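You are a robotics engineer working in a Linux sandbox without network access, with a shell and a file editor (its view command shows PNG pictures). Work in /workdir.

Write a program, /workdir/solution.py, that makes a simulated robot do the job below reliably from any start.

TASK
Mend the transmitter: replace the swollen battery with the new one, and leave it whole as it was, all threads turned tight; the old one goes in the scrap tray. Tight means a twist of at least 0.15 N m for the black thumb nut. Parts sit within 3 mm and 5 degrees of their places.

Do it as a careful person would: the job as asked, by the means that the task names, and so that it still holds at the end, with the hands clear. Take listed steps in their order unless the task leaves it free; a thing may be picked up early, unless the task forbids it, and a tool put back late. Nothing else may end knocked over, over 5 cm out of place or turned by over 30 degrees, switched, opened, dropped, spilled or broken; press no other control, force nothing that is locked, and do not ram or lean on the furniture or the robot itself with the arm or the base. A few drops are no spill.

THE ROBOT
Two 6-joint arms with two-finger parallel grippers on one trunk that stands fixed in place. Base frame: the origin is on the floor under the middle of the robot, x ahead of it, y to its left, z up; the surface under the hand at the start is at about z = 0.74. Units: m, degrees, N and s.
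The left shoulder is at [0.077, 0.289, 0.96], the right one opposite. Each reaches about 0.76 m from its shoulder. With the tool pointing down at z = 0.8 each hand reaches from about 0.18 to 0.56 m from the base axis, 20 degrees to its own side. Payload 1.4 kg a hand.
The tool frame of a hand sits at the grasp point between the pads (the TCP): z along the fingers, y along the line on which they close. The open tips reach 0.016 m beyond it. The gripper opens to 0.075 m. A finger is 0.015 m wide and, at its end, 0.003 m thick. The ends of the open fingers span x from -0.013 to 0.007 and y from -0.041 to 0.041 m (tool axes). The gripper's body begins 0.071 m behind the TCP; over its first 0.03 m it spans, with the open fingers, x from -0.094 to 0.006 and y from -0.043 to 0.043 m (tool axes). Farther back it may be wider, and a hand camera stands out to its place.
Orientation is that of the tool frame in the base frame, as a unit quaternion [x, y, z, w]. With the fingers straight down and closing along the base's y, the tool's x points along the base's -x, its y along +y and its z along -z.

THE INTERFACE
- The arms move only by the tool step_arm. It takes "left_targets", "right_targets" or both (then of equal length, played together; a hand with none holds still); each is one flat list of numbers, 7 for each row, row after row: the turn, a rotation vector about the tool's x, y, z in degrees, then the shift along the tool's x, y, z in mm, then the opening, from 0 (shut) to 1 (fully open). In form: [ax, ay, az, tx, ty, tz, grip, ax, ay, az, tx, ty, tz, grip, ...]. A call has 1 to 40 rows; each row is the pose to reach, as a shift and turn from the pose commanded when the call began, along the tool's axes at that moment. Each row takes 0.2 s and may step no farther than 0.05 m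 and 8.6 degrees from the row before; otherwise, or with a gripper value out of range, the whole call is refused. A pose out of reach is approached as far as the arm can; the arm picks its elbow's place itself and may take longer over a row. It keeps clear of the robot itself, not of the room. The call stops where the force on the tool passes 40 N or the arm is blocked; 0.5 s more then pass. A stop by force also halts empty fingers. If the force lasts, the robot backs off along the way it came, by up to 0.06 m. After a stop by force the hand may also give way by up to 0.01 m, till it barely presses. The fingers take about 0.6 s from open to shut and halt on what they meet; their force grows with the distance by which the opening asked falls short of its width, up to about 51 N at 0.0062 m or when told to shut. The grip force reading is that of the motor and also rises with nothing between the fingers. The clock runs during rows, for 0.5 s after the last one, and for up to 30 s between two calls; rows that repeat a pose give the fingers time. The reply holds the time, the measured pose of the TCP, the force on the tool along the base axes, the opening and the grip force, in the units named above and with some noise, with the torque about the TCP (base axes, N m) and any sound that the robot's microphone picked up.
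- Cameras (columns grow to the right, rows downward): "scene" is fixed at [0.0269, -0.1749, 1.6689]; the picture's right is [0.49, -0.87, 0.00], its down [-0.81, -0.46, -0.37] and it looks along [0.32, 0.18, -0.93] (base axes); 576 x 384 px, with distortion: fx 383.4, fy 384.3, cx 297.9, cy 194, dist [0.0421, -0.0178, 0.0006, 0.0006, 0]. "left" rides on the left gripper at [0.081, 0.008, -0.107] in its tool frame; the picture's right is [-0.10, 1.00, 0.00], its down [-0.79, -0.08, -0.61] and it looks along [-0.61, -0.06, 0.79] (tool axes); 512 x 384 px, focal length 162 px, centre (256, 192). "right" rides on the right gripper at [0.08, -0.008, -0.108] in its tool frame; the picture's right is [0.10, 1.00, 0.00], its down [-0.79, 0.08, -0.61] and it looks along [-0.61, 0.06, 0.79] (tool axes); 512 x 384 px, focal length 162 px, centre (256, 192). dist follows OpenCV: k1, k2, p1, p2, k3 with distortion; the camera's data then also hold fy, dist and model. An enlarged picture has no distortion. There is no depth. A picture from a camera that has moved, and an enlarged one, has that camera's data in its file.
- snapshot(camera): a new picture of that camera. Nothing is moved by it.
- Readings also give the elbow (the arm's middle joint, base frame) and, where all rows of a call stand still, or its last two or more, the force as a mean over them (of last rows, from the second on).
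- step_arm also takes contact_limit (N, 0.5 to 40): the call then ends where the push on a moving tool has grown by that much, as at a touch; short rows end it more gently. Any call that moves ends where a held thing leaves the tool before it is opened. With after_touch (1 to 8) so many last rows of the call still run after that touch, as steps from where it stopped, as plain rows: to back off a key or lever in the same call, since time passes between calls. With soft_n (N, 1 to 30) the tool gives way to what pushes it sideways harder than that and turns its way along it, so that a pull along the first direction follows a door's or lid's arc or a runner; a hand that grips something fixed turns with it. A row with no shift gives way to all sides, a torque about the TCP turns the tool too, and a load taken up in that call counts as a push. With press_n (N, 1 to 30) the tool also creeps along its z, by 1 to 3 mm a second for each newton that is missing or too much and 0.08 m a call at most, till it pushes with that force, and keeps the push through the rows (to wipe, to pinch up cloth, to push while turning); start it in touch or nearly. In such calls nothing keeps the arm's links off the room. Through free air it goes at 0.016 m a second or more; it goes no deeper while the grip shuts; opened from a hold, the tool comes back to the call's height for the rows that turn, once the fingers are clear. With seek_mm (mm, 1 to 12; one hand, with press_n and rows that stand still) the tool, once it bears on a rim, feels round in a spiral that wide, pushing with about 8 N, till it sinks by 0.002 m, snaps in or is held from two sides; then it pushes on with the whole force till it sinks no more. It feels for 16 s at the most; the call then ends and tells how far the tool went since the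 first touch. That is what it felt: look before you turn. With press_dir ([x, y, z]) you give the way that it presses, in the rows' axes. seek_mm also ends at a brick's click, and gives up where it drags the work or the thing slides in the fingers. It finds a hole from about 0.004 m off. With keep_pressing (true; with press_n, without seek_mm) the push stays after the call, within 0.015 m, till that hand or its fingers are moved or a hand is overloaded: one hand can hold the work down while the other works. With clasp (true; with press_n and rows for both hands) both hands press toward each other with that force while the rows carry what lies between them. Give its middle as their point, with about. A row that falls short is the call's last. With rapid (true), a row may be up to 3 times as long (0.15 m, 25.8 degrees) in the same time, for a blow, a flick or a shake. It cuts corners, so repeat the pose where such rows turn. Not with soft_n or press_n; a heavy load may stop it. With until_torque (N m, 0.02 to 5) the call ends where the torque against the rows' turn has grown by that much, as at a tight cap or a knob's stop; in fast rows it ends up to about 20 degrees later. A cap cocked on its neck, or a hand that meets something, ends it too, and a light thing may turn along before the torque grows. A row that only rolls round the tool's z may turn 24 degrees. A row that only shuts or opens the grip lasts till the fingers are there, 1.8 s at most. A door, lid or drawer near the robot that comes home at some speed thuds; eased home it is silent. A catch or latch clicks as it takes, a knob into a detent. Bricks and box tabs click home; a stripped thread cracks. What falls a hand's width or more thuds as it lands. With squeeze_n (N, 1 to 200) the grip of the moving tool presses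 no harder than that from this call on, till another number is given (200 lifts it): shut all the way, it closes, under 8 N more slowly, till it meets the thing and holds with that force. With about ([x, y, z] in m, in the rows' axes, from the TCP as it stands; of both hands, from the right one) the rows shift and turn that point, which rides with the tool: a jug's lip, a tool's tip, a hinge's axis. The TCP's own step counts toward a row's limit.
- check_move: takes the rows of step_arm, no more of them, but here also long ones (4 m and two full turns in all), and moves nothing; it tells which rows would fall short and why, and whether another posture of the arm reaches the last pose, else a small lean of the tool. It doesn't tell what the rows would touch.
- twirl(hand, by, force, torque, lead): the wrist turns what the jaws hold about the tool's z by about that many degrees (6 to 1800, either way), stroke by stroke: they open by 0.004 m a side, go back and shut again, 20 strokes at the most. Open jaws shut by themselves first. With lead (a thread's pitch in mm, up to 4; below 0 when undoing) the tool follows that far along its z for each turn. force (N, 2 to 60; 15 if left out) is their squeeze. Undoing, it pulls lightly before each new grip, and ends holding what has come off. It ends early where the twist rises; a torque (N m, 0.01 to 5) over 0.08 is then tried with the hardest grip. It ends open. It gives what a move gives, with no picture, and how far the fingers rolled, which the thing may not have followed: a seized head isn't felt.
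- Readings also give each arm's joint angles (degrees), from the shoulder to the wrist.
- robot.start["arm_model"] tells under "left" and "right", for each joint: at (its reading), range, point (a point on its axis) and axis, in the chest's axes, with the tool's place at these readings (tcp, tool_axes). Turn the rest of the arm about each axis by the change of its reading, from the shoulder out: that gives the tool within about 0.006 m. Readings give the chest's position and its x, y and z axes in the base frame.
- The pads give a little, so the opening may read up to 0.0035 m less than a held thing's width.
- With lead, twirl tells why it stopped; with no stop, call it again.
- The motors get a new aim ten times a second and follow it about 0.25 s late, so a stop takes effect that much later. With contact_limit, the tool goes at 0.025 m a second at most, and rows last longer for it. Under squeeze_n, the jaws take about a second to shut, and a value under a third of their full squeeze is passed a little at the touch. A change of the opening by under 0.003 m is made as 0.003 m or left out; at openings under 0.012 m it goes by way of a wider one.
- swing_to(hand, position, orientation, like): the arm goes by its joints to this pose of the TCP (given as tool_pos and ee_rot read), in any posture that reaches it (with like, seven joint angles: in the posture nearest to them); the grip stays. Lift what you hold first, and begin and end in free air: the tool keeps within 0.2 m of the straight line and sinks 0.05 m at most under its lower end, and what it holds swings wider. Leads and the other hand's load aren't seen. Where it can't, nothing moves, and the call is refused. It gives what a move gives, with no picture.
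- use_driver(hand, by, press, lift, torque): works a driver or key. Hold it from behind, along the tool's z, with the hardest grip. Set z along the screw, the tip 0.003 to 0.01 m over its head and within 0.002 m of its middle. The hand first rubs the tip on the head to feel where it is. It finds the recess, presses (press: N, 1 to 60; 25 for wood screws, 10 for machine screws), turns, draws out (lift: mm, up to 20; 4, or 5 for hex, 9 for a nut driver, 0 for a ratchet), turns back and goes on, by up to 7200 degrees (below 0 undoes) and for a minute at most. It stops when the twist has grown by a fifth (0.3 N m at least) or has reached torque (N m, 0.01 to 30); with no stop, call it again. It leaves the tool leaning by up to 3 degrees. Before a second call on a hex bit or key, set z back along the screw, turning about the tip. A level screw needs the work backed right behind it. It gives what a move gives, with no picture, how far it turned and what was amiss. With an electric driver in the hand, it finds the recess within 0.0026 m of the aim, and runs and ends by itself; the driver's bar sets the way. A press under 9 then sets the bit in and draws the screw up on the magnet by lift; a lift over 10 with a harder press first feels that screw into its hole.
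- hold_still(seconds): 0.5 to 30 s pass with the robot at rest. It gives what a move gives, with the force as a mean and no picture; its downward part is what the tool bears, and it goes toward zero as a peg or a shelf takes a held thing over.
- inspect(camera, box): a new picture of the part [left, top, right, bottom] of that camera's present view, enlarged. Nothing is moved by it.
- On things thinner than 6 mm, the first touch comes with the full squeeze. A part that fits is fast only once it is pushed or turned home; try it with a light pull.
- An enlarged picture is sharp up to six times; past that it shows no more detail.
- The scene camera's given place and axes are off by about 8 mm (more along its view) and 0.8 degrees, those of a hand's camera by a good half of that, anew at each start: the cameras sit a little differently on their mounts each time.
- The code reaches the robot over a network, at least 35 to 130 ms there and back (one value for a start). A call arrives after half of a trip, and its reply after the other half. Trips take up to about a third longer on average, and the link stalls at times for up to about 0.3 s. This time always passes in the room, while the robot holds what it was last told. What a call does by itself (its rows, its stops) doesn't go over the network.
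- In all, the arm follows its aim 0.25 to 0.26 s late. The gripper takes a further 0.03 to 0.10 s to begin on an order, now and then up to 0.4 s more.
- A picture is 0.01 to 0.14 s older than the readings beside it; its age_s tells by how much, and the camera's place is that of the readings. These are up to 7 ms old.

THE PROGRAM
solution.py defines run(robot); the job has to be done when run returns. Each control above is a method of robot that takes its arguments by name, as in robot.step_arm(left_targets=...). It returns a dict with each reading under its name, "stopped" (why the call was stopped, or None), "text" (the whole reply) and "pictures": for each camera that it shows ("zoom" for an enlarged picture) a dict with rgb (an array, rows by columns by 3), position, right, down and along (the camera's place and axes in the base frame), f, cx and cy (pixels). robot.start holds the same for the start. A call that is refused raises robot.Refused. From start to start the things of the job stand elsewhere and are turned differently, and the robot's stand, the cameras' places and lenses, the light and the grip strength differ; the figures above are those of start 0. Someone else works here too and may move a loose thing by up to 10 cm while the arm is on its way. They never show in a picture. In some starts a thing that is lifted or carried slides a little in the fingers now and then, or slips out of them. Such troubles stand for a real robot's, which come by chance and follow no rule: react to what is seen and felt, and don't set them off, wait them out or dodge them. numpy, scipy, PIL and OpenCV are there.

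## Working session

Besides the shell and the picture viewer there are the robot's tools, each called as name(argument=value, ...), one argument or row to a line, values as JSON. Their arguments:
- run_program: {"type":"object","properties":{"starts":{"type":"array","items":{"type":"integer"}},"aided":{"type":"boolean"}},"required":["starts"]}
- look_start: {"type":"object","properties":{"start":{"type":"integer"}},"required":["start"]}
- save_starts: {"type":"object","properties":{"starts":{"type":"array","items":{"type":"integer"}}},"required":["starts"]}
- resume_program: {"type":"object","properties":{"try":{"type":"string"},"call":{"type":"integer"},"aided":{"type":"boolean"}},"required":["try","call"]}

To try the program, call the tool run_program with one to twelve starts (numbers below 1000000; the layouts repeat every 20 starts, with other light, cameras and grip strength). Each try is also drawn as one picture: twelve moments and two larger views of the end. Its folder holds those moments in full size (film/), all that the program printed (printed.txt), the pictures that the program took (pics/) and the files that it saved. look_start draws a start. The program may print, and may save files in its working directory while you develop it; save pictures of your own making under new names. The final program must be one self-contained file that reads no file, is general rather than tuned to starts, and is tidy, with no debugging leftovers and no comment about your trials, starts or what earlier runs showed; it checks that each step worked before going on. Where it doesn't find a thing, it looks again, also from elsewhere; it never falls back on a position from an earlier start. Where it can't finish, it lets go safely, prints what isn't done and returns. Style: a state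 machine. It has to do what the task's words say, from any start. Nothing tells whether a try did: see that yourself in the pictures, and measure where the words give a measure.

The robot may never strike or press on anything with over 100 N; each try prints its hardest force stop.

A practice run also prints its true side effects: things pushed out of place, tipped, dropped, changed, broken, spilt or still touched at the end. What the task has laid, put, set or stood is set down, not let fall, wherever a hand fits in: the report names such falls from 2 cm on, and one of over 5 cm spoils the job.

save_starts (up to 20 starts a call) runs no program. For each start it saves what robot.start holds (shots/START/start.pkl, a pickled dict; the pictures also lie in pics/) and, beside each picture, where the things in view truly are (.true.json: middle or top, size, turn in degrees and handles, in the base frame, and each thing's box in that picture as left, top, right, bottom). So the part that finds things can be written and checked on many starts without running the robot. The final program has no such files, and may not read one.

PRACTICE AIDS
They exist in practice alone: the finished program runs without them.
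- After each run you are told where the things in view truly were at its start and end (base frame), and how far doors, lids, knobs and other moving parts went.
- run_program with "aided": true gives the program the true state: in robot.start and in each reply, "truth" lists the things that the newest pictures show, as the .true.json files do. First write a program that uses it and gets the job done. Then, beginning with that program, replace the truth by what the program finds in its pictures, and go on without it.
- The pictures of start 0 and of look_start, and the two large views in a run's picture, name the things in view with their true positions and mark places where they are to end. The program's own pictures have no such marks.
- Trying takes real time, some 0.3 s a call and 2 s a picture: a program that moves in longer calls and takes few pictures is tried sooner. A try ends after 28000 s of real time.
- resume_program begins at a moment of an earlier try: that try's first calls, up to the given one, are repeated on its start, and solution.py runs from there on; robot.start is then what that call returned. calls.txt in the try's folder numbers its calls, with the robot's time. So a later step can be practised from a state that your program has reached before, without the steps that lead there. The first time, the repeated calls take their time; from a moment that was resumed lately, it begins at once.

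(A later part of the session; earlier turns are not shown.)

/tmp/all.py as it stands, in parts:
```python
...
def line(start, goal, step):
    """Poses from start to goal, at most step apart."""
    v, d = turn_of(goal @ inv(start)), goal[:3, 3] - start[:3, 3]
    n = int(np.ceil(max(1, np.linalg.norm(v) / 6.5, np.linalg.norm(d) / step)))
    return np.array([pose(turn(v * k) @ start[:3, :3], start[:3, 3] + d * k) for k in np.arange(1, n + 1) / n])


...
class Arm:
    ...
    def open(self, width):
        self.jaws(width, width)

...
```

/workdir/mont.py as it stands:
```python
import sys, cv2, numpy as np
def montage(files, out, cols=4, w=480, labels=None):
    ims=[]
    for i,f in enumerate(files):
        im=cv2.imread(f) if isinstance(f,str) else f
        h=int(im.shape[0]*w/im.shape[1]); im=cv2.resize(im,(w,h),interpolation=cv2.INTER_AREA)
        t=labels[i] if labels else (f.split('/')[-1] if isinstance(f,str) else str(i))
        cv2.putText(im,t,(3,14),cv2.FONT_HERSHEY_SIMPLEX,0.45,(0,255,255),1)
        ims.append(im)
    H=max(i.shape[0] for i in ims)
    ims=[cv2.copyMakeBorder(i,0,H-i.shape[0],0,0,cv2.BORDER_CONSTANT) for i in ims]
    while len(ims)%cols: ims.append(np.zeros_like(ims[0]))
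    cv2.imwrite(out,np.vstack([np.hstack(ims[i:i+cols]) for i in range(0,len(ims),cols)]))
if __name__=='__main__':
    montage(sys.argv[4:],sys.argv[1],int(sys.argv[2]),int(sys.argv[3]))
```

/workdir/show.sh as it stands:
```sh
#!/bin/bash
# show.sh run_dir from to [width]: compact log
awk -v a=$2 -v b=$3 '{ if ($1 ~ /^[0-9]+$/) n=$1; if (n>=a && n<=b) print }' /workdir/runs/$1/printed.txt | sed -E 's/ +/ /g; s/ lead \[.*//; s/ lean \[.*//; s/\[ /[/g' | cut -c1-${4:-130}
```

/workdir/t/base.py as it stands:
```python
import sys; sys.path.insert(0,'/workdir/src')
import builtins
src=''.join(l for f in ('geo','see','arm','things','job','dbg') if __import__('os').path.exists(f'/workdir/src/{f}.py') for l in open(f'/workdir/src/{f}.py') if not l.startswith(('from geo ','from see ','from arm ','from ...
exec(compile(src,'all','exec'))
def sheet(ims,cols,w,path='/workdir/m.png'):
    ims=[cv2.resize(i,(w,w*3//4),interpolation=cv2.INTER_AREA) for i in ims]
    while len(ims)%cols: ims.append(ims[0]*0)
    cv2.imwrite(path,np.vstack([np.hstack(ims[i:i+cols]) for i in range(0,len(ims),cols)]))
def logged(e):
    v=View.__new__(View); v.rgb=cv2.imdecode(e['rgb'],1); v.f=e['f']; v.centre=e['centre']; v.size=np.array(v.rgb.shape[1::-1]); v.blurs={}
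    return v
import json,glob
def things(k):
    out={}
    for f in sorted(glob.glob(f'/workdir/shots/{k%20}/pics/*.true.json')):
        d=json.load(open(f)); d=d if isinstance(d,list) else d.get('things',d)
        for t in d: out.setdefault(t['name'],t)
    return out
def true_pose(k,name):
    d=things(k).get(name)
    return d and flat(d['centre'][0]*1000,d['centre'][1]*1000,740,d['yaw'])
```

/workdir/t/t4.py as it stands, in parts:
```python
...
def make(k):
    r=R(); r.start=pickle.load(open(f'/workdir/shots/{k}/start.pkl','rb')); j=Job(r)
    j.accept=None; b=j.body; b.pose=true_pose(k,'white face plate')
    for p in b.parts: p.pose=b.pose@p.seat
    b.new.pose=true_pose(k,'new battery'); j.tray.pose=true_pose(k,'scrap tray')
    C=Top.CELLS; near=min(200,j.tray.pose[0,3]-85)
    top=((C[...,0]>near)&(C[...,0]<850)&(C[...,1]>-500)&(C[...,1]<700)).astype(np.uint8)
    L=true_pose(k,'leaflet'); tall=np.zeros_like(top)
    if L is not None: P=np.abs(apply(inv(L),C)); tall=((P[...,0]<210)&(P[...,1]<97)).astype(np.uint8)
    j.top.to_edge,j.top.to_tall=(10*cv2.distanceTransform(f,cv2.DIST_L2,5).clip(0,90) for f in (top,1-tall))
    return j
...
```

```bash
cd /workdir && grep -E "==|^[a-z_]+:|##" runs/020_start18/printed.txt | cut -c1-110 | head -60; ./show.sh 020_start18 246 325
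```

```text
 246 == pry t=0 cpu=0 swollen battery tray
 254  ## step_arm ['heard: pop']
 255 == lift t=390 cpu=0 swollen battery tray
 258 == carry t=392 cpu=1 swollen battery tray
 261 == set_down t=400 cpu=1 swollen battery tray
 264 == release t=403 cpu=1 swollen battery tray
release: the swollen battery is not where it was
 268 == recover t=406 cpu=1 swollen battery tray
 272 == plan t=417 cpu=1 swollen battery tray
 272 == approach t=417 cpu=1 swollen battery tray
 275 == pick t=423 cpu=2 swollen battery tray
 282 == lift t=431 cpu=2 swollen battery tray
 284 == carry t=432 cpu=2 swollen battery tray
 287 == set_down t=435 cpu=2 swollen battery tray
 292 == release t=440 cpu=2 swollen battery tray
 295 == plan t=442 cpu=2 swollen battery tray
 295 == approach t=442 cpu=2 new battery seat
 298 == pick t=450 cpu=2 new battery seat
 304 == lift t=457 cpu=2 new battery seat
lift: the new battery is not seen in the fingers
 307 == recover t=458 cpu=3 new battery seat
 308 == carry t=461 cpu=3 new battery table
 310 == set_down t=467 cpu=3 new battery table
 314 == release t=470 cpu=3 new battery table
 317 == plan t=472 cpu=3 new battery table
 317 == approach t=472 cpu=3 new battery seat
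 319 == pick t=474 cpu=3 new battery seat
 327 == lift t=483 cpu=3 new battery seat
 329 == carry t=485 cpu=3 new battery seat
 332 == insert t=492 cpu=3 new battery seat
 354 == press t=506 cpu=4 new battery seat
 360 == release t=508 cpu=4 new battery seat
 364 == plan t=511 cpu=4 new battery seat
 364 == approach t=511 cpu=4 new battery seat
 366 == pick t=513 cpu=4 new battery seat
 373 == press t=521 cpu=4 new battery seat
 379 == release t=524 cpu=4 new battery seat
 383 == plan t=526 cpu=4 new battery seat
 383 == approach t=526 cpu=4 new battery seat
 385 == pick t=528 cpu=5 new battery seat
 392 == press t=536 cpu=5 new battery seat
 397  ## step_arm ['heard: snap']
 398 == release t=538 cpu=5 new battery seat
 402 == plan t=541 cpu=5 new battery seat
 402 == approach t=541 cpu=5 thumb nut seat
 404 == pick t=547 cpu=5 thumb nut seat
 414 == lift t=555 cpu=5 thumb nut seat
 416 == carry t=557 cpu=5 thumb nut seat
 419 == insert t=562 cpu=5 thumb nut seat
insert: the left arm cannot reach [227. 485. 898.]
 437 == recover t=575 cpu=6 thumb nut seat
 438 == carry t=576 cpu=6 thumb nut table
 440 == set_down t=580 cpu=6 thumb nut table
 445 == release t=585 cpu=6 thumb nut table
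 448 == plan t=587 cpu=6 thumb nut table
 448 == approach t=587 cpu=6 thumb nut seat
 450 == pick t=590 cpu=6 thumb nut seat
 458 == lift t=596 cpu=6 thumb nut seat
 460 == carry t=598 cpu=6 thumb nut seat
 463 == insert t=602 cpu=7 thumb nut seat
 246 == pry t=0 cpu=0 swollen battery tray
 247 . l t383 [345.0 323.4 788.7 y154.0 t0.1] F [0.1 0.2 0.6] Mz -0.02 w52.4
 248 fit transmitter q=0.90 d [0.5 0.1 -0. ] [-0.1 0. -0. ] at [350.0 322.2 740.0 y-116.3 t0.1]
 249 . l t385 [344.0 325.2 766.1 y153.9 t0.4] F [-1.3 -0.2 1.4] Mz 0.02 w52.4
 250 . l t386 [344.7 324.3 764.3 y153.8 t0.1] F [-2.5 0. 0.5] Mz 0.05 w52.4
 251 . l t387 [344.6 324.6 762.0 y153.8 t0.4] F [0.2 -1.1 1.4] Mz 0.0 w52.4
 252 . l t388 [344.9 323.5 761.1 y153.6 t0.4] F [-1.6 -0.6 5. ] Mz -0.05 w52.1
 253 . l t388 [344.9 323.8 761.0 y153.6 t0.4] F [-0.8 -0.2 7.9] Mz 0.01 w52.1
 254 ## step_arm ['heard: pop']
 254 . l t390 [345.5 324.0 761.3 y153.6 t0.5] F [1.8 0.1 3.2] Mz 0.01 w35.6
 255 . l t390 [345.7 324.2 765.4 y153.6 t0.5] F [-0.4 0.1 -2.3] Mz 0.0 w35.6
 255 == lift t=390 cpu=0 swollen battery tray
 256 . l t392 [346.6 324.5 779.6 y153.8 t0.5] F [0.6 0. -2.8] Mz -0.02 w35.6
 257 fit swollen battery q=0.77 d [0.3 0.7 0.2] [2.1 0.1 0. ] at [351.7 322.1 763.5 y-116.2 t2.1]
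 258 fit transmitter q=0.90 d [-0.1 -0.3 -0.1] [0. -0.1 0.2] at [349.9 322.4 739.9 y-116.2 t0.1]
 258 == carry t=392 cpu=1 swollen battery tray
 259 . l t400 [289.6 -111.3 793.2 y15.2 t1.8] F [1.5 -1.9 -0.3] Mz 0.03 w35.6
 260 fit swollen battery q=0.76 d [-0.1 -0.3 0.2] [-0.3 0.2 0. ] at [285.1 -112.6 777.1 y105.3 t0.4]
 261 fit scrap tray q=0.79 d [-4.4 1.2 2.7] [0.9 1.6 -1.9] at [282.8 -119.2 739.5 y88.9 t4.0]
 261 == set_down t=400 cpu=1 swollen battery tray
 262 . l t402 [286.9 -117.1 767.0 y15.5 t1.1] F [-0.4 2. -0.5] Mz -0.04 w35.6
 263 . l t402 [286.7 -116.5 762.8 y15.5 t1.1] F [0.5 -1.5 1.1] Mz -0.04 w35.6
 264 . l t403 [286.7 -116.6 762.7 y15.5 t1.1] F [0.6 -1. 1.4] Mz -0.03 w35.6
 264 ground 2.67
 264 == release t=403 cpu=1 swollen battery tray
 265 . l t404 [286.8 -116.7 761.9 y15.5 t1.1] F [0.5 -0.1 1.3] Mz -0.05 w51.5
 266 . l t406 [286.6 -115.3 790.2 y15.9 t1.0] F [0.1 -0.8 -0.5] Mz -0.01 w51.5
 267 fit swollen battery q=0.59 d [0.5 2.2 -2.8] [4. -0.2 -0.5] at [279.7 -118.0 743.9 y105.1 t4.3]
 268 fit swollen battery q=0.60 d [0.3 2. -2.4] [3.9 0.3 -0.1] at [279.9 -118.2 744.3 y105.5 t4.2]
release: the swollen battery is not where it was
 268 == recover t=406 cpu=1 swollen battery tray
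 269 . l t407 [286.8 -115.3 790.7 y16.0 t1.0] F [1. -1. -1.2] Mz -0.04 w63.6
 270 . l t409 [286.9 -115.2 842.7 y16.0 t1.1] F [0.6 0.4 -1.1] Mz -0.01 w63.6
 271 . l t417 [375.0 321.9 871.4 y-175.5 t0.6] F [0.8 0. -0.1] Mz -0.03 w63.6
 272 fit transmitter q=1.00 d [-0.9 -0.2 0.6] [0.1 0.1 0.2] at [350.0 323.3 740.6 y-116.0 t0.2]
 272 == plan t=417 cpu=1 swollen battery tray
 272 plan swollen battery tray 8.00 right [0.0 0.0 21.0 y90.0 t0.0] tray
 272 == approach t=417 cpu=1 swollen battery tray
 273 . l t419 [269.4 395.6 960.2 y-155.4 t10.4] F [1.1 0.2 0.7] Mz -0.03 w63.6
 274 . r t423 [283.1 -120.1 810.7 y-164.5 t0.2] F [1. 0.4 0.7] Mz 0.01 w52.1
 275 fit swollen battery q=0.84 d [7.5 2.4 -6.6] [2.1 1.4 2. ] at [277.7 -111.3 740.1 y107.6 t2.6]
 275 == pick t=423 cpu=2 swollen battery tray
 276 . r t424 [280.1 -111.5 782.7 y-162.6 t2.5] F [-1.6 -2. -0.1] Mz -0.03 w52.1
 277 fit swollen battery q=0.74 d [0. 0. -0.] [0.1 -0.7 0.3] at [277.6 -111.3 740.1 y107.9 t2.5]
 278 . r t426 [277.9 -112.7 760.1 y-161.6 t2.8] F [0.1 0.2 1.3] Mz -0.01 w52.1
 279 . r t427 [278.0 -112.1 760.8 y-162.0 t2.3] F [2.2 1.3 -0.9] Mz 0.03 w52.1
 280 . r t428 [279.7 -110.5 761.2 y-162.1 t1.9] F [0.5 0.2 -0.8] Mz 0.0 w52.1
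 281 . r t429 [277.9 -110.7 761.3 y-162.3 t2.3] F [0.4 -0.7 -1.4] Mz 0.01 w52.1
 282 . r t431 [277.5 -110.6 761.5 y-162.3 t2.4] F [0.8 -0.7 0.2] Mz -0.01 w35.6
 282 == lift t=431 cpu=2 swollen battery tray
 283 . r t432 [276.2 -111.3 774.2 y-162.2 t2.7] F [0.6 -1. -3. ] Mz 0.02 w35.6
 284 fit swollen battery q=0.88 d [0.3 -0.7 -2.4] [-3.4 0.4 -0.2] at [276.7 -111.6 750.4 y107.9 t1.1]
 284 == carry t=432 cpu=2 swollen battery tray
 285 . r t435 [281.5 -121.0 802.0 y-165.7 t3.7] F [0. -0.8 0.4] Mz -0.02 w35.6
 286 fit swollen battery q=0.69 d [0.3 0.1 -0.2] [-0.6 -0.7 0.3] at [281.4 -120.9 778.0 y104.7 t0.5]
 287 fit scrap tray q=0.97 d [5.4 0.1 -3.3] [0. -5.2 1.9] at [282.8 -114.1 735.9 y90.8 t1.2]
 287 == set_down t=435 cpu=2 swollen battery tray
 288 . r t437 [281.4 -115.3 774.0 y-165.6 t4.3] F [-0.8 -0.9 -0.4] Mz 0.02 w35.6
 289 . r t438 [281.1 -115.9 769.8 y-165.6 t4.3] F [0.9 1. -0.1] Mz 0.02 w35.6
 290 . r t438 [279.8 -117.0 765.8 y-165.6 t4.4] F [-0.3 -0.1 0.3] Mz 0.01 w35.6
 291 . r t439 [278.8 -117.3 764.2 y-165.6 t4.4] F [0.6 0.2 2.6] Mz -0.02 w35.6
 292 . r t440 [278.3 -117.6 763.6 y-165.6 t4.5] F [-0.1 -1.2 4.8] Mz 0.02 w35.6
 292 ground -4.40
 292 == release t=440 cpu=2 swollen battery tray
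 293 . r t441 [278.7 -118.1 763.7 y-165.8 t4.4] F [-0.5 0.2 0.8] Mz 0.02 w51.5
 294 . r t442 [281.2 -118.9 792.0 y-165.8 t4.8] F [-1.7 0.9 -0.1] Mz -0.02 w51.5
 295 fit swollen battery q=0.68 d [-2.1 -0.3 1.2] [2. 0.5 -0.2] at [278.8 -119.8 740.8 y104.6 t2.6]
 295 == plan t=442 cpu=2 swollen battery tray
 295 plan new battery seat 12.00 left [-0.0 -0.0 21.0 y-90.0 t0.0] seat
 295 == approach t=442 cpu=2 new battery seat
 296 . r t446 [271.2 -397.1 957.6 y155.4 t9.9] F [0.2 1.8 -1.2] Mz 0.0 w51.5
 297 . l t450 [229.0 107.2 800.6 y-161.1 t1.2] F [-0.2 0.1 1. ] Mz -0.01 w51.5
 298 fit new battery q=0.88 d [-0.7 -0.2 2.5] [-0.2 0.7 0.2] at [227.5 107.0 738.8 y-71.5 t0.8]
 298 == pick t=450 cpu=2 new battery seat
 299 . l t452 [229.5 108.8 782.8 y-161.4 t0.5] F [0.2 0.1 0.6] Mz 0.01 w51.5
 300 fit new battery q=0.82 d [-0.4 -0.5 0.2] [-0.2 0.2 -0.1] at [227.6 107.6 740.2 y-71.6 t0.3]
 301 . l t453 [228.0 107.9 782.8 y-161.6 t0.3] F [0.9 -0.4 -0.1] Mz 0.02 w51.5
 302 . l t454 [228.2 108.8 760.5 y-161.6 t0.4] F [0.1 0.9 0.6] Mz -0.02 w51.5
 303 . l t456 [227.1 107.0 760.1 y-161.1 t0.1] F [0.7 -1. 0.6] Mz 0.01 w51.5
 304 . l t457 [227.3 107.2 760.0 y-161.0 t0.1] F [1.2 0.9 2.6] Mz 0.02 w35.8
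 304 == lift t=457 cpu=2 new battery seat
 305 . l t458 [228.2 106.5 774.6 y-161.0 t0.2] F [-1.1 -0.1 -1.7] Mz 0.01 w35.8
 306 fit new battery q=0.58 d [0.1 -0.1 0.5] [1.6 -0.2 0.3] at [228.7 106.7 755.1 y-71.3 t1.7]
 307 fit new battery q=0.60 d [0.2 -0. 0.3] [1.3 -0.3 0.2] at [228.8 106.6 754.9 y-71.4 t1.4]
lift: the new battery is not seen in the fingers
 307 == recover t=458 cpu=3 new battery seat
 308 . l t461 [228.3 106.9 844.3 y-161.0 t0.4] F [-0.2 0.6 -1.5] Mz 0.0 w35.8
 308 == carry t=461 cpu=3 new battery table
 309 . l t467 [301.5 577.9 794.0 y-89.5 t0.2] F [1.2 1.1 -0.2] Mz 0.05 w35.8
 310 fit new battery q=0.89 d [0.1 0.7 -0.4] [-0.2 -0.1 0.3] at [301.5 579.1 773.6 y0.2 t0.4]
 310 == set_down t=467 cpu=3 new battery table
 311 . l t468 [298.8 579.2 768.1 y-89.7 t0.8] F [-0.7 0.4 -0.7] Mz -0.03 w35.8
 312 . l t469 [298.5 578.9 763.8 y-89.7 t0.8] F [-0.1 0.1 -1.1] Mz 0.01 w35.8
 313 . l t470 [298.3 579.2 761.1 y-89.7 t0.8] F [1.2 0.5 2.2] Mz -0.04 w35.8
 314 . l t470 [298.3 579.2 760.9 y-89.7 t0.8] F [0.6 0.5 4.5] Mz -0.01 w35.8
 314 ground 0.52
 314 == release t=470 cpu=3 new battery table
 315 . l t471 [298.0 578.8 761.0 y-89.7 t0.8] F [0.6 0.4 -0.7] Mz 0.02 w51.8
 316 . l t472 [299.7 578.8 791.0 y-89.4 t0.9] F [0.7 -0.9 -1.4] Mz -0.01 w51.8
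 317 fit new battery q=0.95 d [0.8 -0.6 0.9] [0. -0.4 0. ] at [298.9 580.1 741.4 y0.0 t0.4]
 317 == plan t=472 cpu=3 new battery table
 317 plan new battery seat 12.14 left [-0.0 -0.0 21.0 y-90.0 t0.0] seat
 317 == approach t=472 cpu=3 new battery seat
 318 . l t474 [300.6 578.7 803.5 y-90.0 t0.2] F [-0.2 -0.7 0.7] Mz -0.02 w51.8
 319 fit new battery q=0.91 d [-0.2 0.8 -1.3] [2. 0. -0.1] at [298.8 580.5 738.7 y-0.0 t2.0]
 319 == pick t=474 cpu=3 new battery seat
 320 . l t476 [299.1 579.5 781.8 y-89.7 t0.4] F [0.7 1.4 0.3] Mz 0.01 w51.8
 321 fit new battery q=0.95 d [1. 0.1 0.6] [-1.8 0.1 -0.1] at [299.9 578.4 740.6 y-0.1 t1.8]
 322 . l t477 [302.3 580.0 782.4 y-90.0 t0.9] F [-0.9 -2.3 0. ] Mz 0.01 w51.8
 323 . l t478 [299.9 579.0 783.2 y-90.2 t0.8] F [-0.6 -0.9 -0.4] Mz 0.02 w51.8
 324 . l t480 [301.3 578.9 761.5 y-90.5 t0.2] F [0.4 -0.3 0.1] Mz -0.02 w51.8
 325 . l t481 [300.9 578.3 761.1 y-90.4 t0.1] F [0.4 -0.4 0.6] Mz 0.0 w51.8
```

```bash
cd /workdir && cd runs/020_start18 && python3 ../../mont.py ../../m.png 3 500 fit_0257* fit_0267* fit_0277* fit_0306* fit_0310* fit_0300* ; cd ../..; ./show.sh 020_start18 329 402 | grep -v "fit trans"
```

```text
 329 fit new battery q=0.93 d [-0.1 0.7 0.1] [-0.2 -0.1 0.1] at [299.6 581.2 755.8 y0.2 t0.3]
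 329 == carry t=485 cpu=3 new battery seat
 330 . l t492 [348.1 323.8 811.1 y153.4 t0.4] F [0.7 0.5 -0.3] Mz 0.04 w35.6
 331 fit new battery q=0.74 d [0. 0.1 0.4] [0.7 -0. -0. ] at [348.6 323.4 790.9 y-116.3 t0.8]
 332 == insert t=492 cpu=3 new battery seat
 333 . l t494 [348.6 324.5 780.0 y153.7 t0.8] F [0.2 -0.2 -1. ] Mz -0.03 w35.6
 335 fit new battery q=0.86 d [0.3 0. -0.4] [-0. -1. -0.] at [348.9 324.0 759.6 y-116.1 t1.0]
 335 align new battery [-1.2 -1.7 14.6 y0.2 t1.0] [1.3 1.7 4.3]
 336 . l t495 [347.3 322.8 774.2 y153.6 t0.9] F [-1. 0.4 -0.2] Mz -0.03 w35.6
 337 align new battery [0.8 -2.2 8.7 y0.2 t1.3] [0.9 2.2 2.3]
 338 . l t496 [349.7 322.7 774.7 y153.3 t0.9] F [-0.3 0.6 -0.4] Mz -0.03 w35.6
 339 align new battery [-0.5 0.1 8.8 y-0.1 t0.5] [0.5 0.1 1.9]
 340 . l t498 [350.6 322.3 775.2 y153.2 t0.9] F [1.2 1.6 -1.2] Mz -0.09 w35.6
 341 align new battery [-0.3 1.0 9.7 y-0.2 t0.3] [0.4 1. 0.9]
 342 . l t499 [349.0 322.3 776.2 y153.3 t0.9] F [1.6 0.1 -1.6] Mz -0.02 w35.6
 343 align new battery [0.7 -0.6 10.7 y-0.1 t0.2] [0.7 0.6 0.2]
 344 . l t500 [349.6 322.0 776.7 y153.6 t1.6] F [3.4 -0.5 -2.2] Mz 0.0 w35.6
 345 align new battery [0.6 0.3 11.1 y0.2 t0.4] [0.6 0.3 0.8]
 346 . l t502 [347.9 324.0 775.8 y153.6 t1.3] F [1.6 0.4 -1.5] Mz 0.03 w35.6
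 347 align new battery [0.2 -1.3 10.4 y-0.1 t0.4] [0.2 1.3 0.3]
 348 . l t503 [348.6 323.4 776.6 y153.2 t1.4] F [1.7 0. -1.9] Mz 0.01 w35.6
 truth new battery [349. 323. 766.] yaw -115.0 tilt 2 rel [0.7 -1.9 26. ]
 truth swollen battery [281. -125. 753.] yaw 104.0 tilt 0 rel [435.5 125.8 13. ]
 351 . l t505 [350.4 322.5 768.0 y153.5 t1.1] F [-1.8 -0.5 0.1] Mz 0.0 w35.6
 351 sunk 3 -0.50
 truth new battery [351. 322. 758.] yaw -115.0 tilt 1 rel [0.8 0.3 18. ]
 truth swollen battery [281. -125. 753.] yaw 104.0 tilt 0 rel [435.5 125.8 13. ]
 353 . l t506 [349.7 323.1 765.6 y153.5 t1.1] F [0.3 -0.6 1.7] Mz 0.01 w35.6
 353 sunk 1 -0.90
 truth new battery [350. 322. 756.] yaw -115.0 tilt 1 rel [1.2 -0.6 16. ]
 truth swollen battery [281. -125. 753.] yaw 104.0 tilt 0 rel [435.5 125.8 13. ]
 354 == press t=506 cpu=4 new battery seat
 355 . l t507 [349.8 322.0 765.2 y153.5 t1.1] F [1.2 -0.6 5.4] Mz -0.03 w35.6
 truth new battery [350. 322. 755.] yaw -115.0 tilt 1 rel [1.2 -0.6 15. ]
 truth swollen battery [281. -125. 753.] yaw 104.0 tilt 0 rel [435.5 125.8 13. ]
 357 . l t508 [349.7 322.2 764.4 y153.4 t0.8] F [-1.6 0.4 12.3] Mz 0.03 w35.6
 truth new battery [351. 322. 755.] yaw -115.0 tilt 1 rel [0.8 0.3 15. ]
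 truth swollen battery [281. -125. 753.] yaw 104.0 tilt 0 rel [435.5 125.8 13. ]
 359 . l t508 [350.0 321.6 763.9 y153.5 t0.7] F [-0.4 0.1 16.1] Mz -0.01 w35.6
 truth new battery [351. 322. 755.] yaw -115.0 tilt 1 rel [0.8 0.3 15. ]
 truth swollen battery [281. -125. 753.] yaw 104.0 tilt 0 rel [435.5 125.8 13. ]
 360 == release t=508 cpu=4 new battery seat
 361 . l t510 [351.8 321.6 761.8 y153.6 t0.6] F [1.2 -0.7 -0.1] Mz 0.01 w51.5
 362 . l t511 [353.6 320.9 792.3 y153.8 t1.1] F [-0.1 0.1 -1. ] Mz 0.0 w51.5
 364 fit new battery q=0.84 d [-1.4 -0.9 2.1] [0. 0.2 -0.4] at [350.2 323.1 745.5 y-116.7 t0.2]
 364 review [-0.0 0.2 0.5 y-0.4 t0.2]
 truth new battery [351. 323. 755.] yaw -115.0 tilt 0 rel [-0.1 -0.1 15. ]
 truth swollen battery [281. -125. 753.] yaw 104.0 tilt 0 rel [435.5 125.8 13. ]
 364 == plan t=511 cpu=4 new battery seat
 364 plan new battery seat 12.00 left [-0.0 -0.0 21.0 y-90.0 t0.0] seat
 364 == approach t=511 cpu=4 new battery seat
 365 . l t513 [349.0 322.0 810.2 y153.4 t0.3] F [-0.5 0.6 0.3] Mz 0.01 w51.5
 366 == pick t=513 cpu=4 new battery seat
 367 . l t514 [349.7 323.9 794.1 y153.5 t0.5] F [-1.1 -0.5 0.5] Mz 0.02 w51.5
 369 . l t516 [349.5 323.2 793.8 y153.8 t0.3] F [-1. -0.1 -0.2] Mz -0.03 w51.5
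 370 . l t517 [348.5 323.2 769.4 y154.0 t0.3] F [0. -0.5 1.4] Mz -0.02 w51.5
 371 . l t518 [347.8 323.2 768.7 y154.0 t0.5] F [0.1 -0.1 1.1] Mz -0.05 w51.5
 372 . l t520 [349.6 323.0 770.1 y154.2 t0.1] F [-0.3 0.6 -1.4] Mz 0.0 w51.5
 373 . l t521 [351.7 322.5 772.5 y154.1 t0.7] F [-0.8 -0.3 0.4] Mz 0.01 w35.6
 373 == press t=521 cpu=4 new battery seat
 374 . l t522 [351.6 322.1 771.6 y154.2 t0.8] F [-0.8 0.8 7.9] Mz -0.02 w35.6
 truth new battery [351. 323. 755.] yaw -115.0 tilt 0 rel [-0.1 -0.1 15. ]
 truth swollen battery [281. -125. 753.] yaw 104.0 tilt 0 rel [435.5 125.8 13. ]
 376 . l t523 [351.5 321.0 771.2 y153.9 t0.8] F [0.4 0.2 15.7] Mz 0.03 w35.6
 truth new battery [351. 323. 755.] yaw -115.0 tilt 0 rel [-0.1 -0.1 15. ]
 truth swollen battery [281. -125. 753.] yaw 104.0 tilt 0 rel [435.5 125.8 13. ]
 378 . l t524 [351.8 321.4 771.2 y154.1 t0.9] F [-0.8 -1.3 14.9] Mz -0.02 w35.6
 truth new battery [351. 323. 755.] yaw -115.0 tilt 0 rel [-0.1 -0.1 15. ]
 truth swollen battery [281. -125. 753.] yaw 104.0 tilt 0 rel [435.5 125.8 13. ]
 379 == release t=524 cpu=4 new battery seat
 380 . l t524 [346.6 321.1 765.7 y154.2 t0.7] F [0.7 -0.4 -1. ] Mz -0.01 w51.5
 381 . l t526 [349.9 321.5 797.8 y154.2 t0.8] F [-0.1 -0.5 -1.3] Mz 0.02 w51.5
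 383 fit new battery q=0.86 d [-1.3 -0.2 0.4] [-0.3 0.2 -0.3] at [350.4 323.4 745.1 y-116.3 t0.2]
 383 review [-0.2 0.5 0.1 y-0.3 t0.2]
 truth new battery [351. 323. 755.] yaw -115.0 tilt 0 rel [-0.1 -0.1 15. ]
 truth swollen battery [281. -125. 753.] yaw 104.0 tilt 0 rel [435.5 125.8 13. ]
 383 == plan t=526 cpu=4 new battery seat
 383 plan new battery seat 12.00 left [-0.0 -0.0 21.0 y-90.0 t0.0] seat
 383 == approach t=526 cpu=4 new battery seat
 384 . l t528 [353.1 322.7 808.9 y153.8 t0.2] F [1.1 -0.4 1.8] Mz 0.05 w51.5
 385 == pick t=528 cpu=5 new battery seat
 386 . l t529 [351.8 322.6 792.4 y153.6 t0.1] F [-0.1 1. 1. ] Mz 0.02 w51.5
 388 . l t530 [351.5 322.6 792.3 y153.8 t0.3] F [0.4 -0.1 -0.5] Mz -0.01 w51.5
 389 . l t532 [348.7 321.6 769.6 y153.8 t0.1] F [0.3 0.6 1.1] Mz 0.0 w51.5
 390 . l t533 [349.9 323.5 768.3 y153.5 t0.3] F [-0.1 -0.3 0.4] Mz 0.02 w51.5
 391 . l t534 [349.8 322.7 771.2 y153.8 t0.2] F [0.5 -0.9 0.5] Mz 0.04 w51.5
 392 . l t536 [349.9 322.8 771.3 y154.1 t0.3] F [1.7 0.3 -0.2] Mz 0.03 w35.6
 392 == press t=536 cpu=5 new battery seat
 393 . l t536 [349.6 322.7 770.2 y154.1 t0.4] F [-0.8 -0.3 10.2] Mz -0.02 w35.6
 truth new battery [351. 322. 755.] yaw -115.0 tilt 0 rel [0.8 0.3 15. ]
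 truth swollen battery [281. -125. 753.] yaw 104.0 tilt 0 rel [435.5 125.8 13. ]
 395 . l t537 [350.4 321.0 769.6 y153.9 t0.1] F [-0.6 0. 13.3] Mz -0.06 w35.6
 truth new battery [351. 322. 755.] yaw -115.0 tilt 0 rel [0.8 0.3 15. ]
 truth swollen battery [281. -125. 753.] yaw 104.0 tilt 0 rel [435.5 125.8 13. ]
 397 ## step_arm ['heard: snap']
 397 . l t538 [350.1 322.1 768.3 y153.9 t0.5] F [2.7 0.4 19.3] Mz -0.01 w35.6
 truth new battery [351. 322. 754.] yaw -115.0 tilt 0 rel [0.8 0.3 14. ]
 truth swollen battery [281. -125. 753.] yaw 104.0 tilt 0 rel [435.5 125.8 13. ]
 398 == release t=538 cpu=5 new battery seat
 399 . l t540 [344.7 322.8 764.6 y154.1 t0.7] F [-1.3 -0.5 0.7] Mz 0.04 w51.5
 400 . l t541 [347.8 322.5 795.5 y154.1 t0.2] F [-0.8 -0.1 -1.3] Mz 0.04 w51.5
 402 fit new battery q=0.83 d [-0.5 -0.5 1.4] [-0.2 -0.2 0.2] at [350.0 323.2 744.4 y-116.1 t0.3]
 402 review [0.1 0.1 -0.6 y-0.0 t0.3]
 truth new battery [351. 322. 754.] yaw -115.0 tilt 0 rel [0.8 0.3 14. ]
 truth swollen battery [281. -125. 753.] yaw 104.0 tilt 0 rel [435.5 125.8 13. ]
 402 == plan t=541 cpu=5 new battery seat
 402 plan thumb nut seat 12.13 left [0.0 0.0 16.0 y60.0 t0.0] seat
 402 == approach t=541 cpu=5 thumb nut seat
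```

View /workdir/m.png

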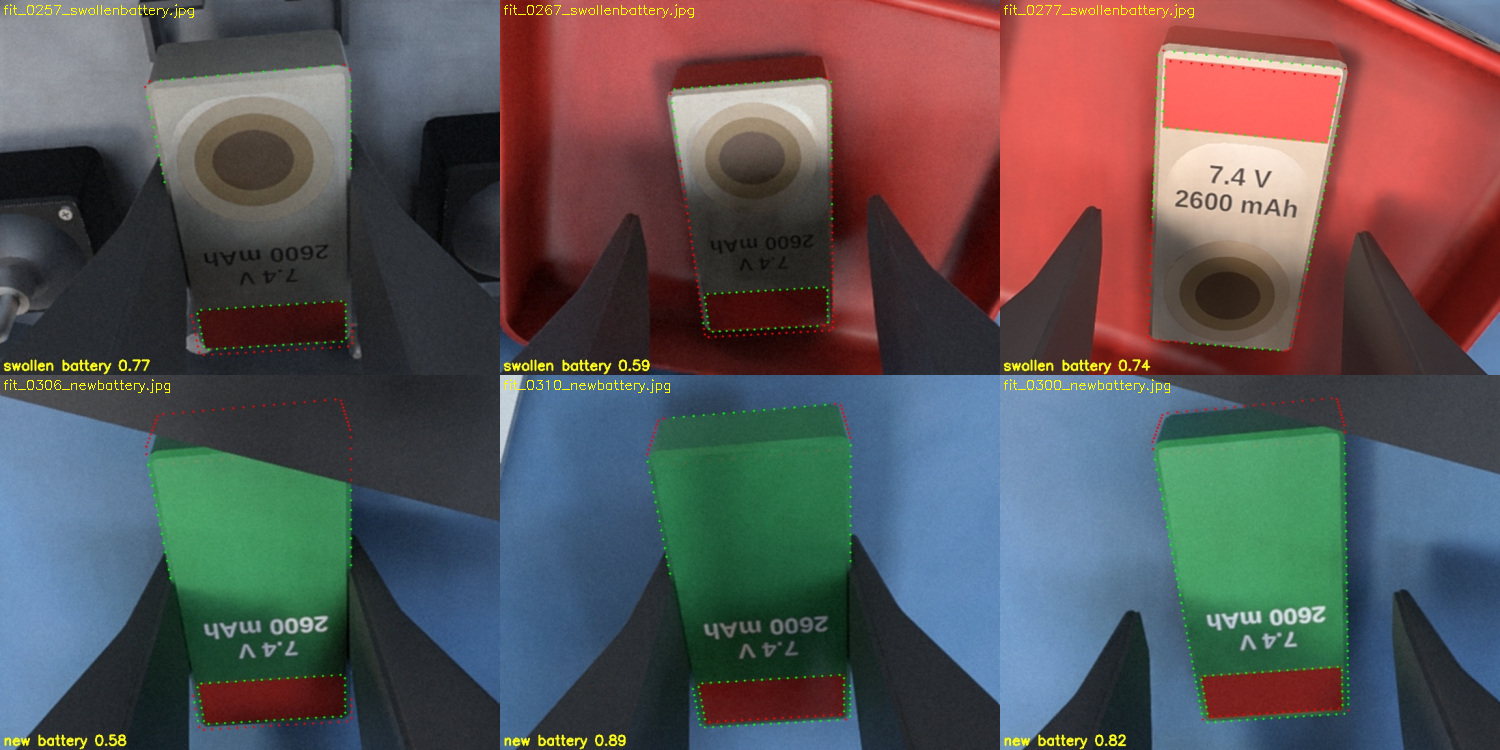

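```bash
cd /workdir && python3 mont.py m.png 2 700 start0/pics/000_scene.png shots/18/pics/000_scene.png $(ls runs/015_start18/pics/*left*.png | head -3 | tail -2); ls runs/020_start18/film | head -3
```

```text
00_382s.png
01_424s.png
02_500s.png
```

View /workdir/m.png

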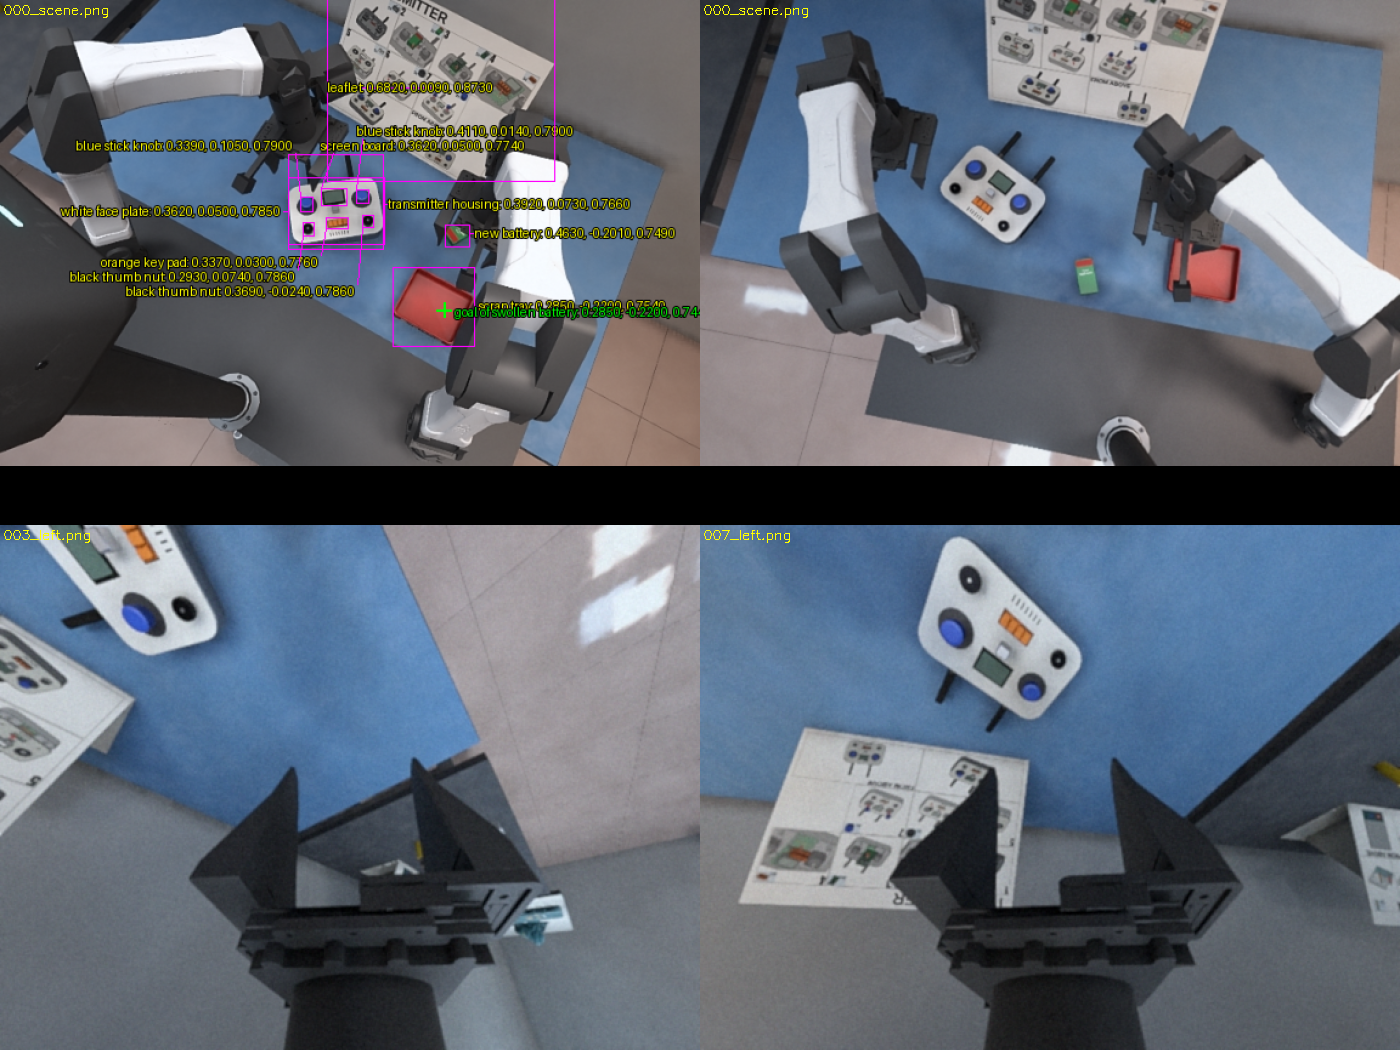

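```bash
cd /workdir && cat > t/t6.py <<'E'
from base import *
L=pickle.load(open('/workdir/runs/020_start18/log.pkl','rb'))
def ray(e,u,v):
    V=logged(e); s=V.size[0]/500
    eye=e['tool']@e['mount']; r=eye[:3,:3]@np.append((np.array([u,v])*s-V.centre)/V.f,1)
    return eye[:3,3],r
for call,pts in ((306,[(0,32),(250,85),(499,143)]),(300,[(205,2),(350,45),(499,85)])):
    e=[e for e in L if e['call']==call][0]
    for u,v in pts:
        o,r=ray(e,u,v)
        print(call,o,[ (z,(o+r*(z-o[2])/r[2])[:2].round()) for z in (780,800,820,840)])
d=pickle.load(open('/workdir/shots/18/start.pkl','rb')); p=d['pictures']['scene']
print({k:v for k,v in p.items() if k!='rgb'}); print(d['arm_model']['left']['point'])
s=576/700
for u,v in ((195,281),(165,413),(350,303),(590,347)):
    r=np.array([p['right'],p['down'],p['along']]).T@np.array([(u*s-p['cx'])/p['f'],(v*s-p['cy'])/p['f'],1]); o=1000*np.array(p['position'])
    print([(z,(o+r*(z-o[2])/r[2])[:2].round()) for z in (780,800,820,840)])
E
cd t && python3 t6.py; cd ..; python3 - <<'E'
import cv2,numpy as np
ims=[cv2.resize(cv2.imread(f'/workdir/shots/{k}/pics/000_scene.png'),(300,200),interpolation=cv2.INTER_AREA) for k in range(20)]
cv2.imwrite('/workdir/m.png',np.vstack([np.hstack(ims[i:i+5]) for i in range(0,20,5)]))
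E
```

```text
306 [150.9  87.  881. ] [(780, array([196.,  56.])), (800, array([187.,  62.])), (820, array([178.,  68.])), (840, array([169.,  74.]))]
306 [150.9  87.  881. ] [(780, array([195.,  96.])), (800, array([186.,  94.])), (820, array([178.,  92.])), (840, array([169.,  91.]))]
306 [150.9  87.  881. ] [(780, array([195., 141.])), (800, array([186., 130.])), (820, array([178., 119.])), (840, array([169., 109.]))]
300 [151.5  89.  888.7] [(780, array([181.,  87.])), (800, array([175.,  88.])), (820, array([170.,  88.])), (840, array([165.,  88.]))]
300 [151.5  89.  888.7] [(780, array([182., 110.])), (800, array([176., 106.])), (820, array([170., 102.])), (840, array([165.,  98.]))]
300 [151.5  89.  888.7] [(780, array([182., 135.])), (800, array([176., 126.])), (820, array([171., 118.])), (840, array([165., 110.]))]
{'position': array([0.1, 0.1, 1.7]), 'right': array([ 0.2, -1. ,  0. ]), 'down': array([-1. , -0.2, -0.2]), 'along': array([ 0.2,  0. , -1. ]), 'f': 406.1, 'cx': 297.9, 'cy': 194.0, 'fy': 407.0, 'dist': array([ 0., -0.,  0.,  0.,  0.]), 'model': 'radial', 'age_s': 0.05}
[[0.06, 0.3, -0.0409], [0.078, 0.3086, 0.0], [0.078, 0.3086, 0.0], [0.1204, 0.329, 0.2598], [0.3473, 0.4379, 0.2429], [0.3831, 0.4552, 0.1691], [0.3475, 0.4383, 0.1336]]
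[(780, array([154., 467.])), (800, array([153., 460.])), (820, array([152., 453.])), (840, array([151., 446.]))]
[(780, array([-95., 461.])), (800, array([-91., 454.])), (820, array([-86., 447.])), (840, array([-82., 440.]))]
[(780, array([167., 161.])), (800, array([166., 160.])), (820, array([165., 160.])), (840, array([164., 159.]))]
[(780, array([ 169., -304.])), (800, array([ 168., -295.])), (820, array([ 166., -286.])), (840, array([ 165., -277.]))]
```

View /workdir/m.png

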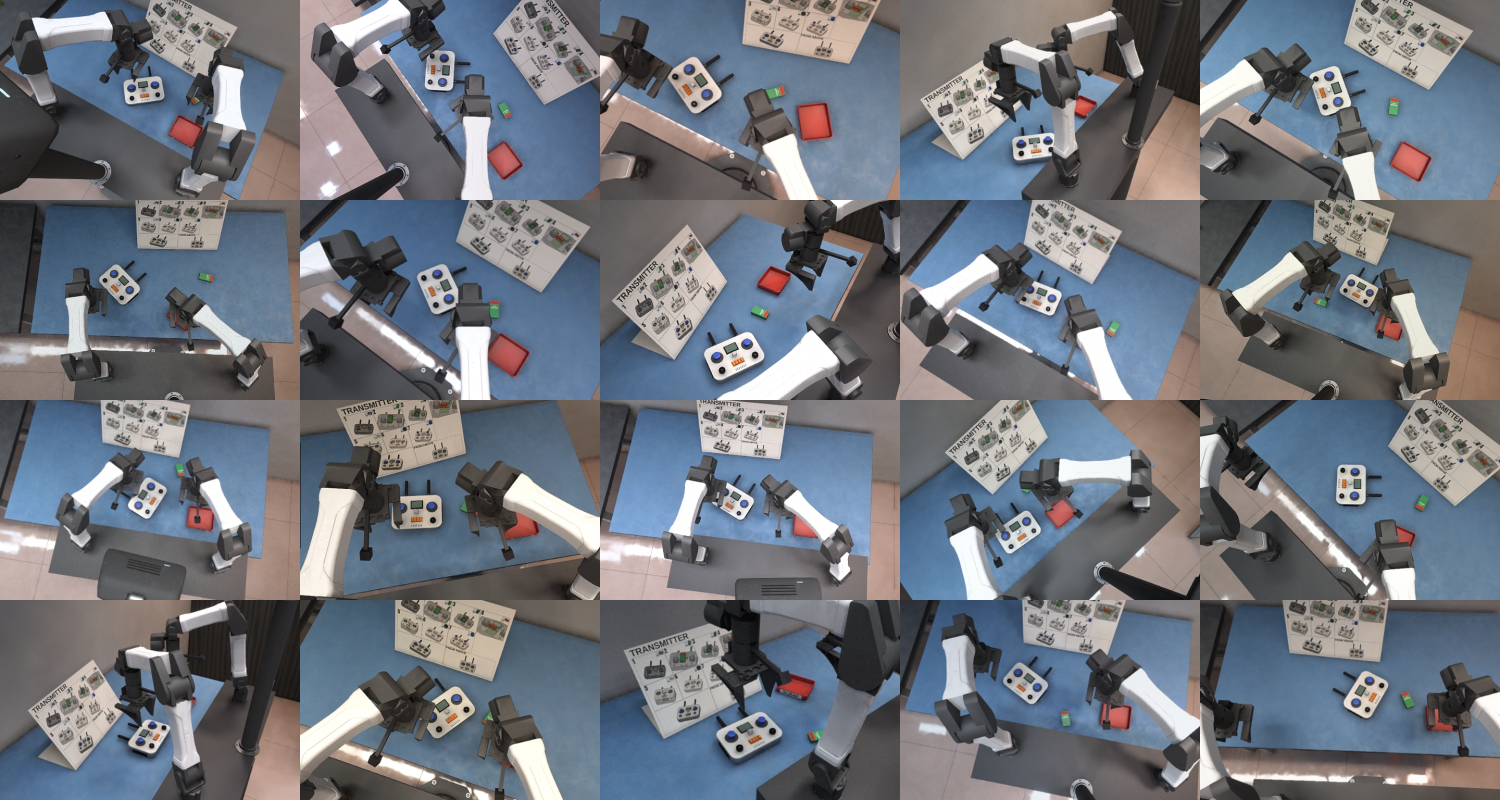

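```bash
cd /workdir && cat > t/t6.py <<'E'
from base import *
ims=[]
for k in range(20):
    d=pickle.load(open(f'/workdir/shots/{k}/start.pkl','rb')); T=things(k)
    out=np.zeros((200,320,3),np.uint8)
    X,Y=np.meshgrid(np.arange(1000,0,-5),np.arange(800,-800,-5),indexing='ij')
    for cam in ('left','right','scene'):
        p=d['pictures'][cam]; R=np.array([p['right'],p['down'],p['along']]).T
        P=(np.stack([X,Y,X*0+740],-1)-1000*np.array(p['position']))@R
        uv=(P[...,:2]/P[...,2:].clip(1)*p['f']+(p['cx'],p['cy'])).astype(np.float32)
        im=cv2.remap(p['rgb'][...,::-1],uv[...,0],uv[...,1],cv2.INTER_LINEAR)
        ok=im.any(2); out[ok]=im[ok]
    for y in (-600,600): cv2.line(out,((800-y)//5,0),((800-y)//5,199),(0,255,255))
    cv2.putText(out,str(k),(5,190),0,0.7,(0,0,255),2); ims.append(out)
    print(k,np.round(T['leaflet']['centre'],2),T['leaflet']['yaw'],end=' | ')
cv2.imwrite('/workdir/m.png',np.vstack([np.hstack(ims[i:i+4]) for i in range(0,20,4)]))
E
cd t && python3 t6.py
```

```text
0 [0.7 0.  0.9] -95.0 | Traceback (most recent call last):
  File "/workdir/t/t6.py", line 15, in <module>
    print(k,np.round(T['leaflet']['centre'],2),T['leaflet']['yaw'],end=' | ')
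                     ~^^^^^^^^^^^
KeyError: 'leaflet'
```

View /workdir/m.png

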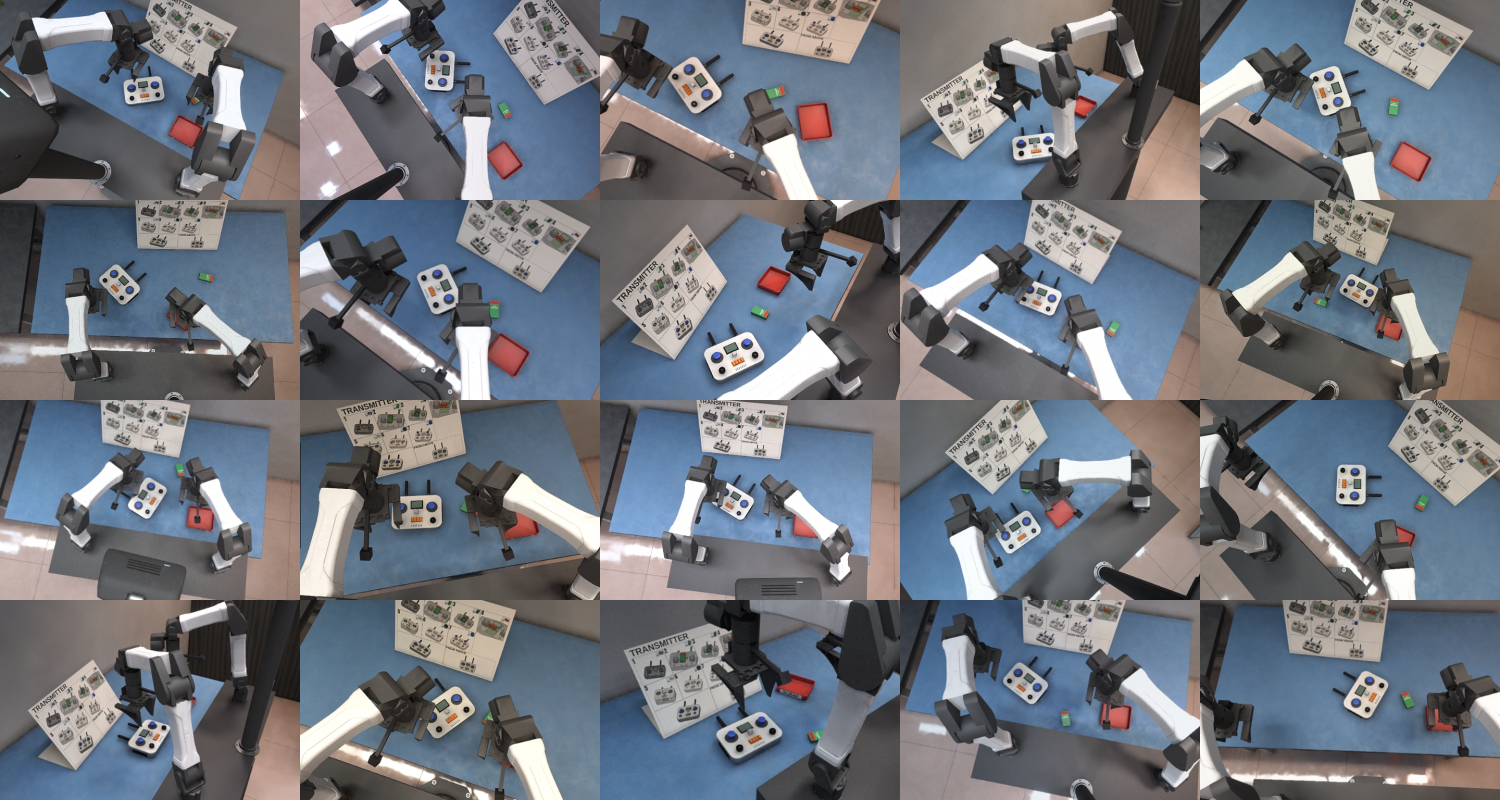

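```bash
cd /workdir/t && sed -i '/leaflet/d' t6.py && python3 t6.py
```

```text
(no output)
```

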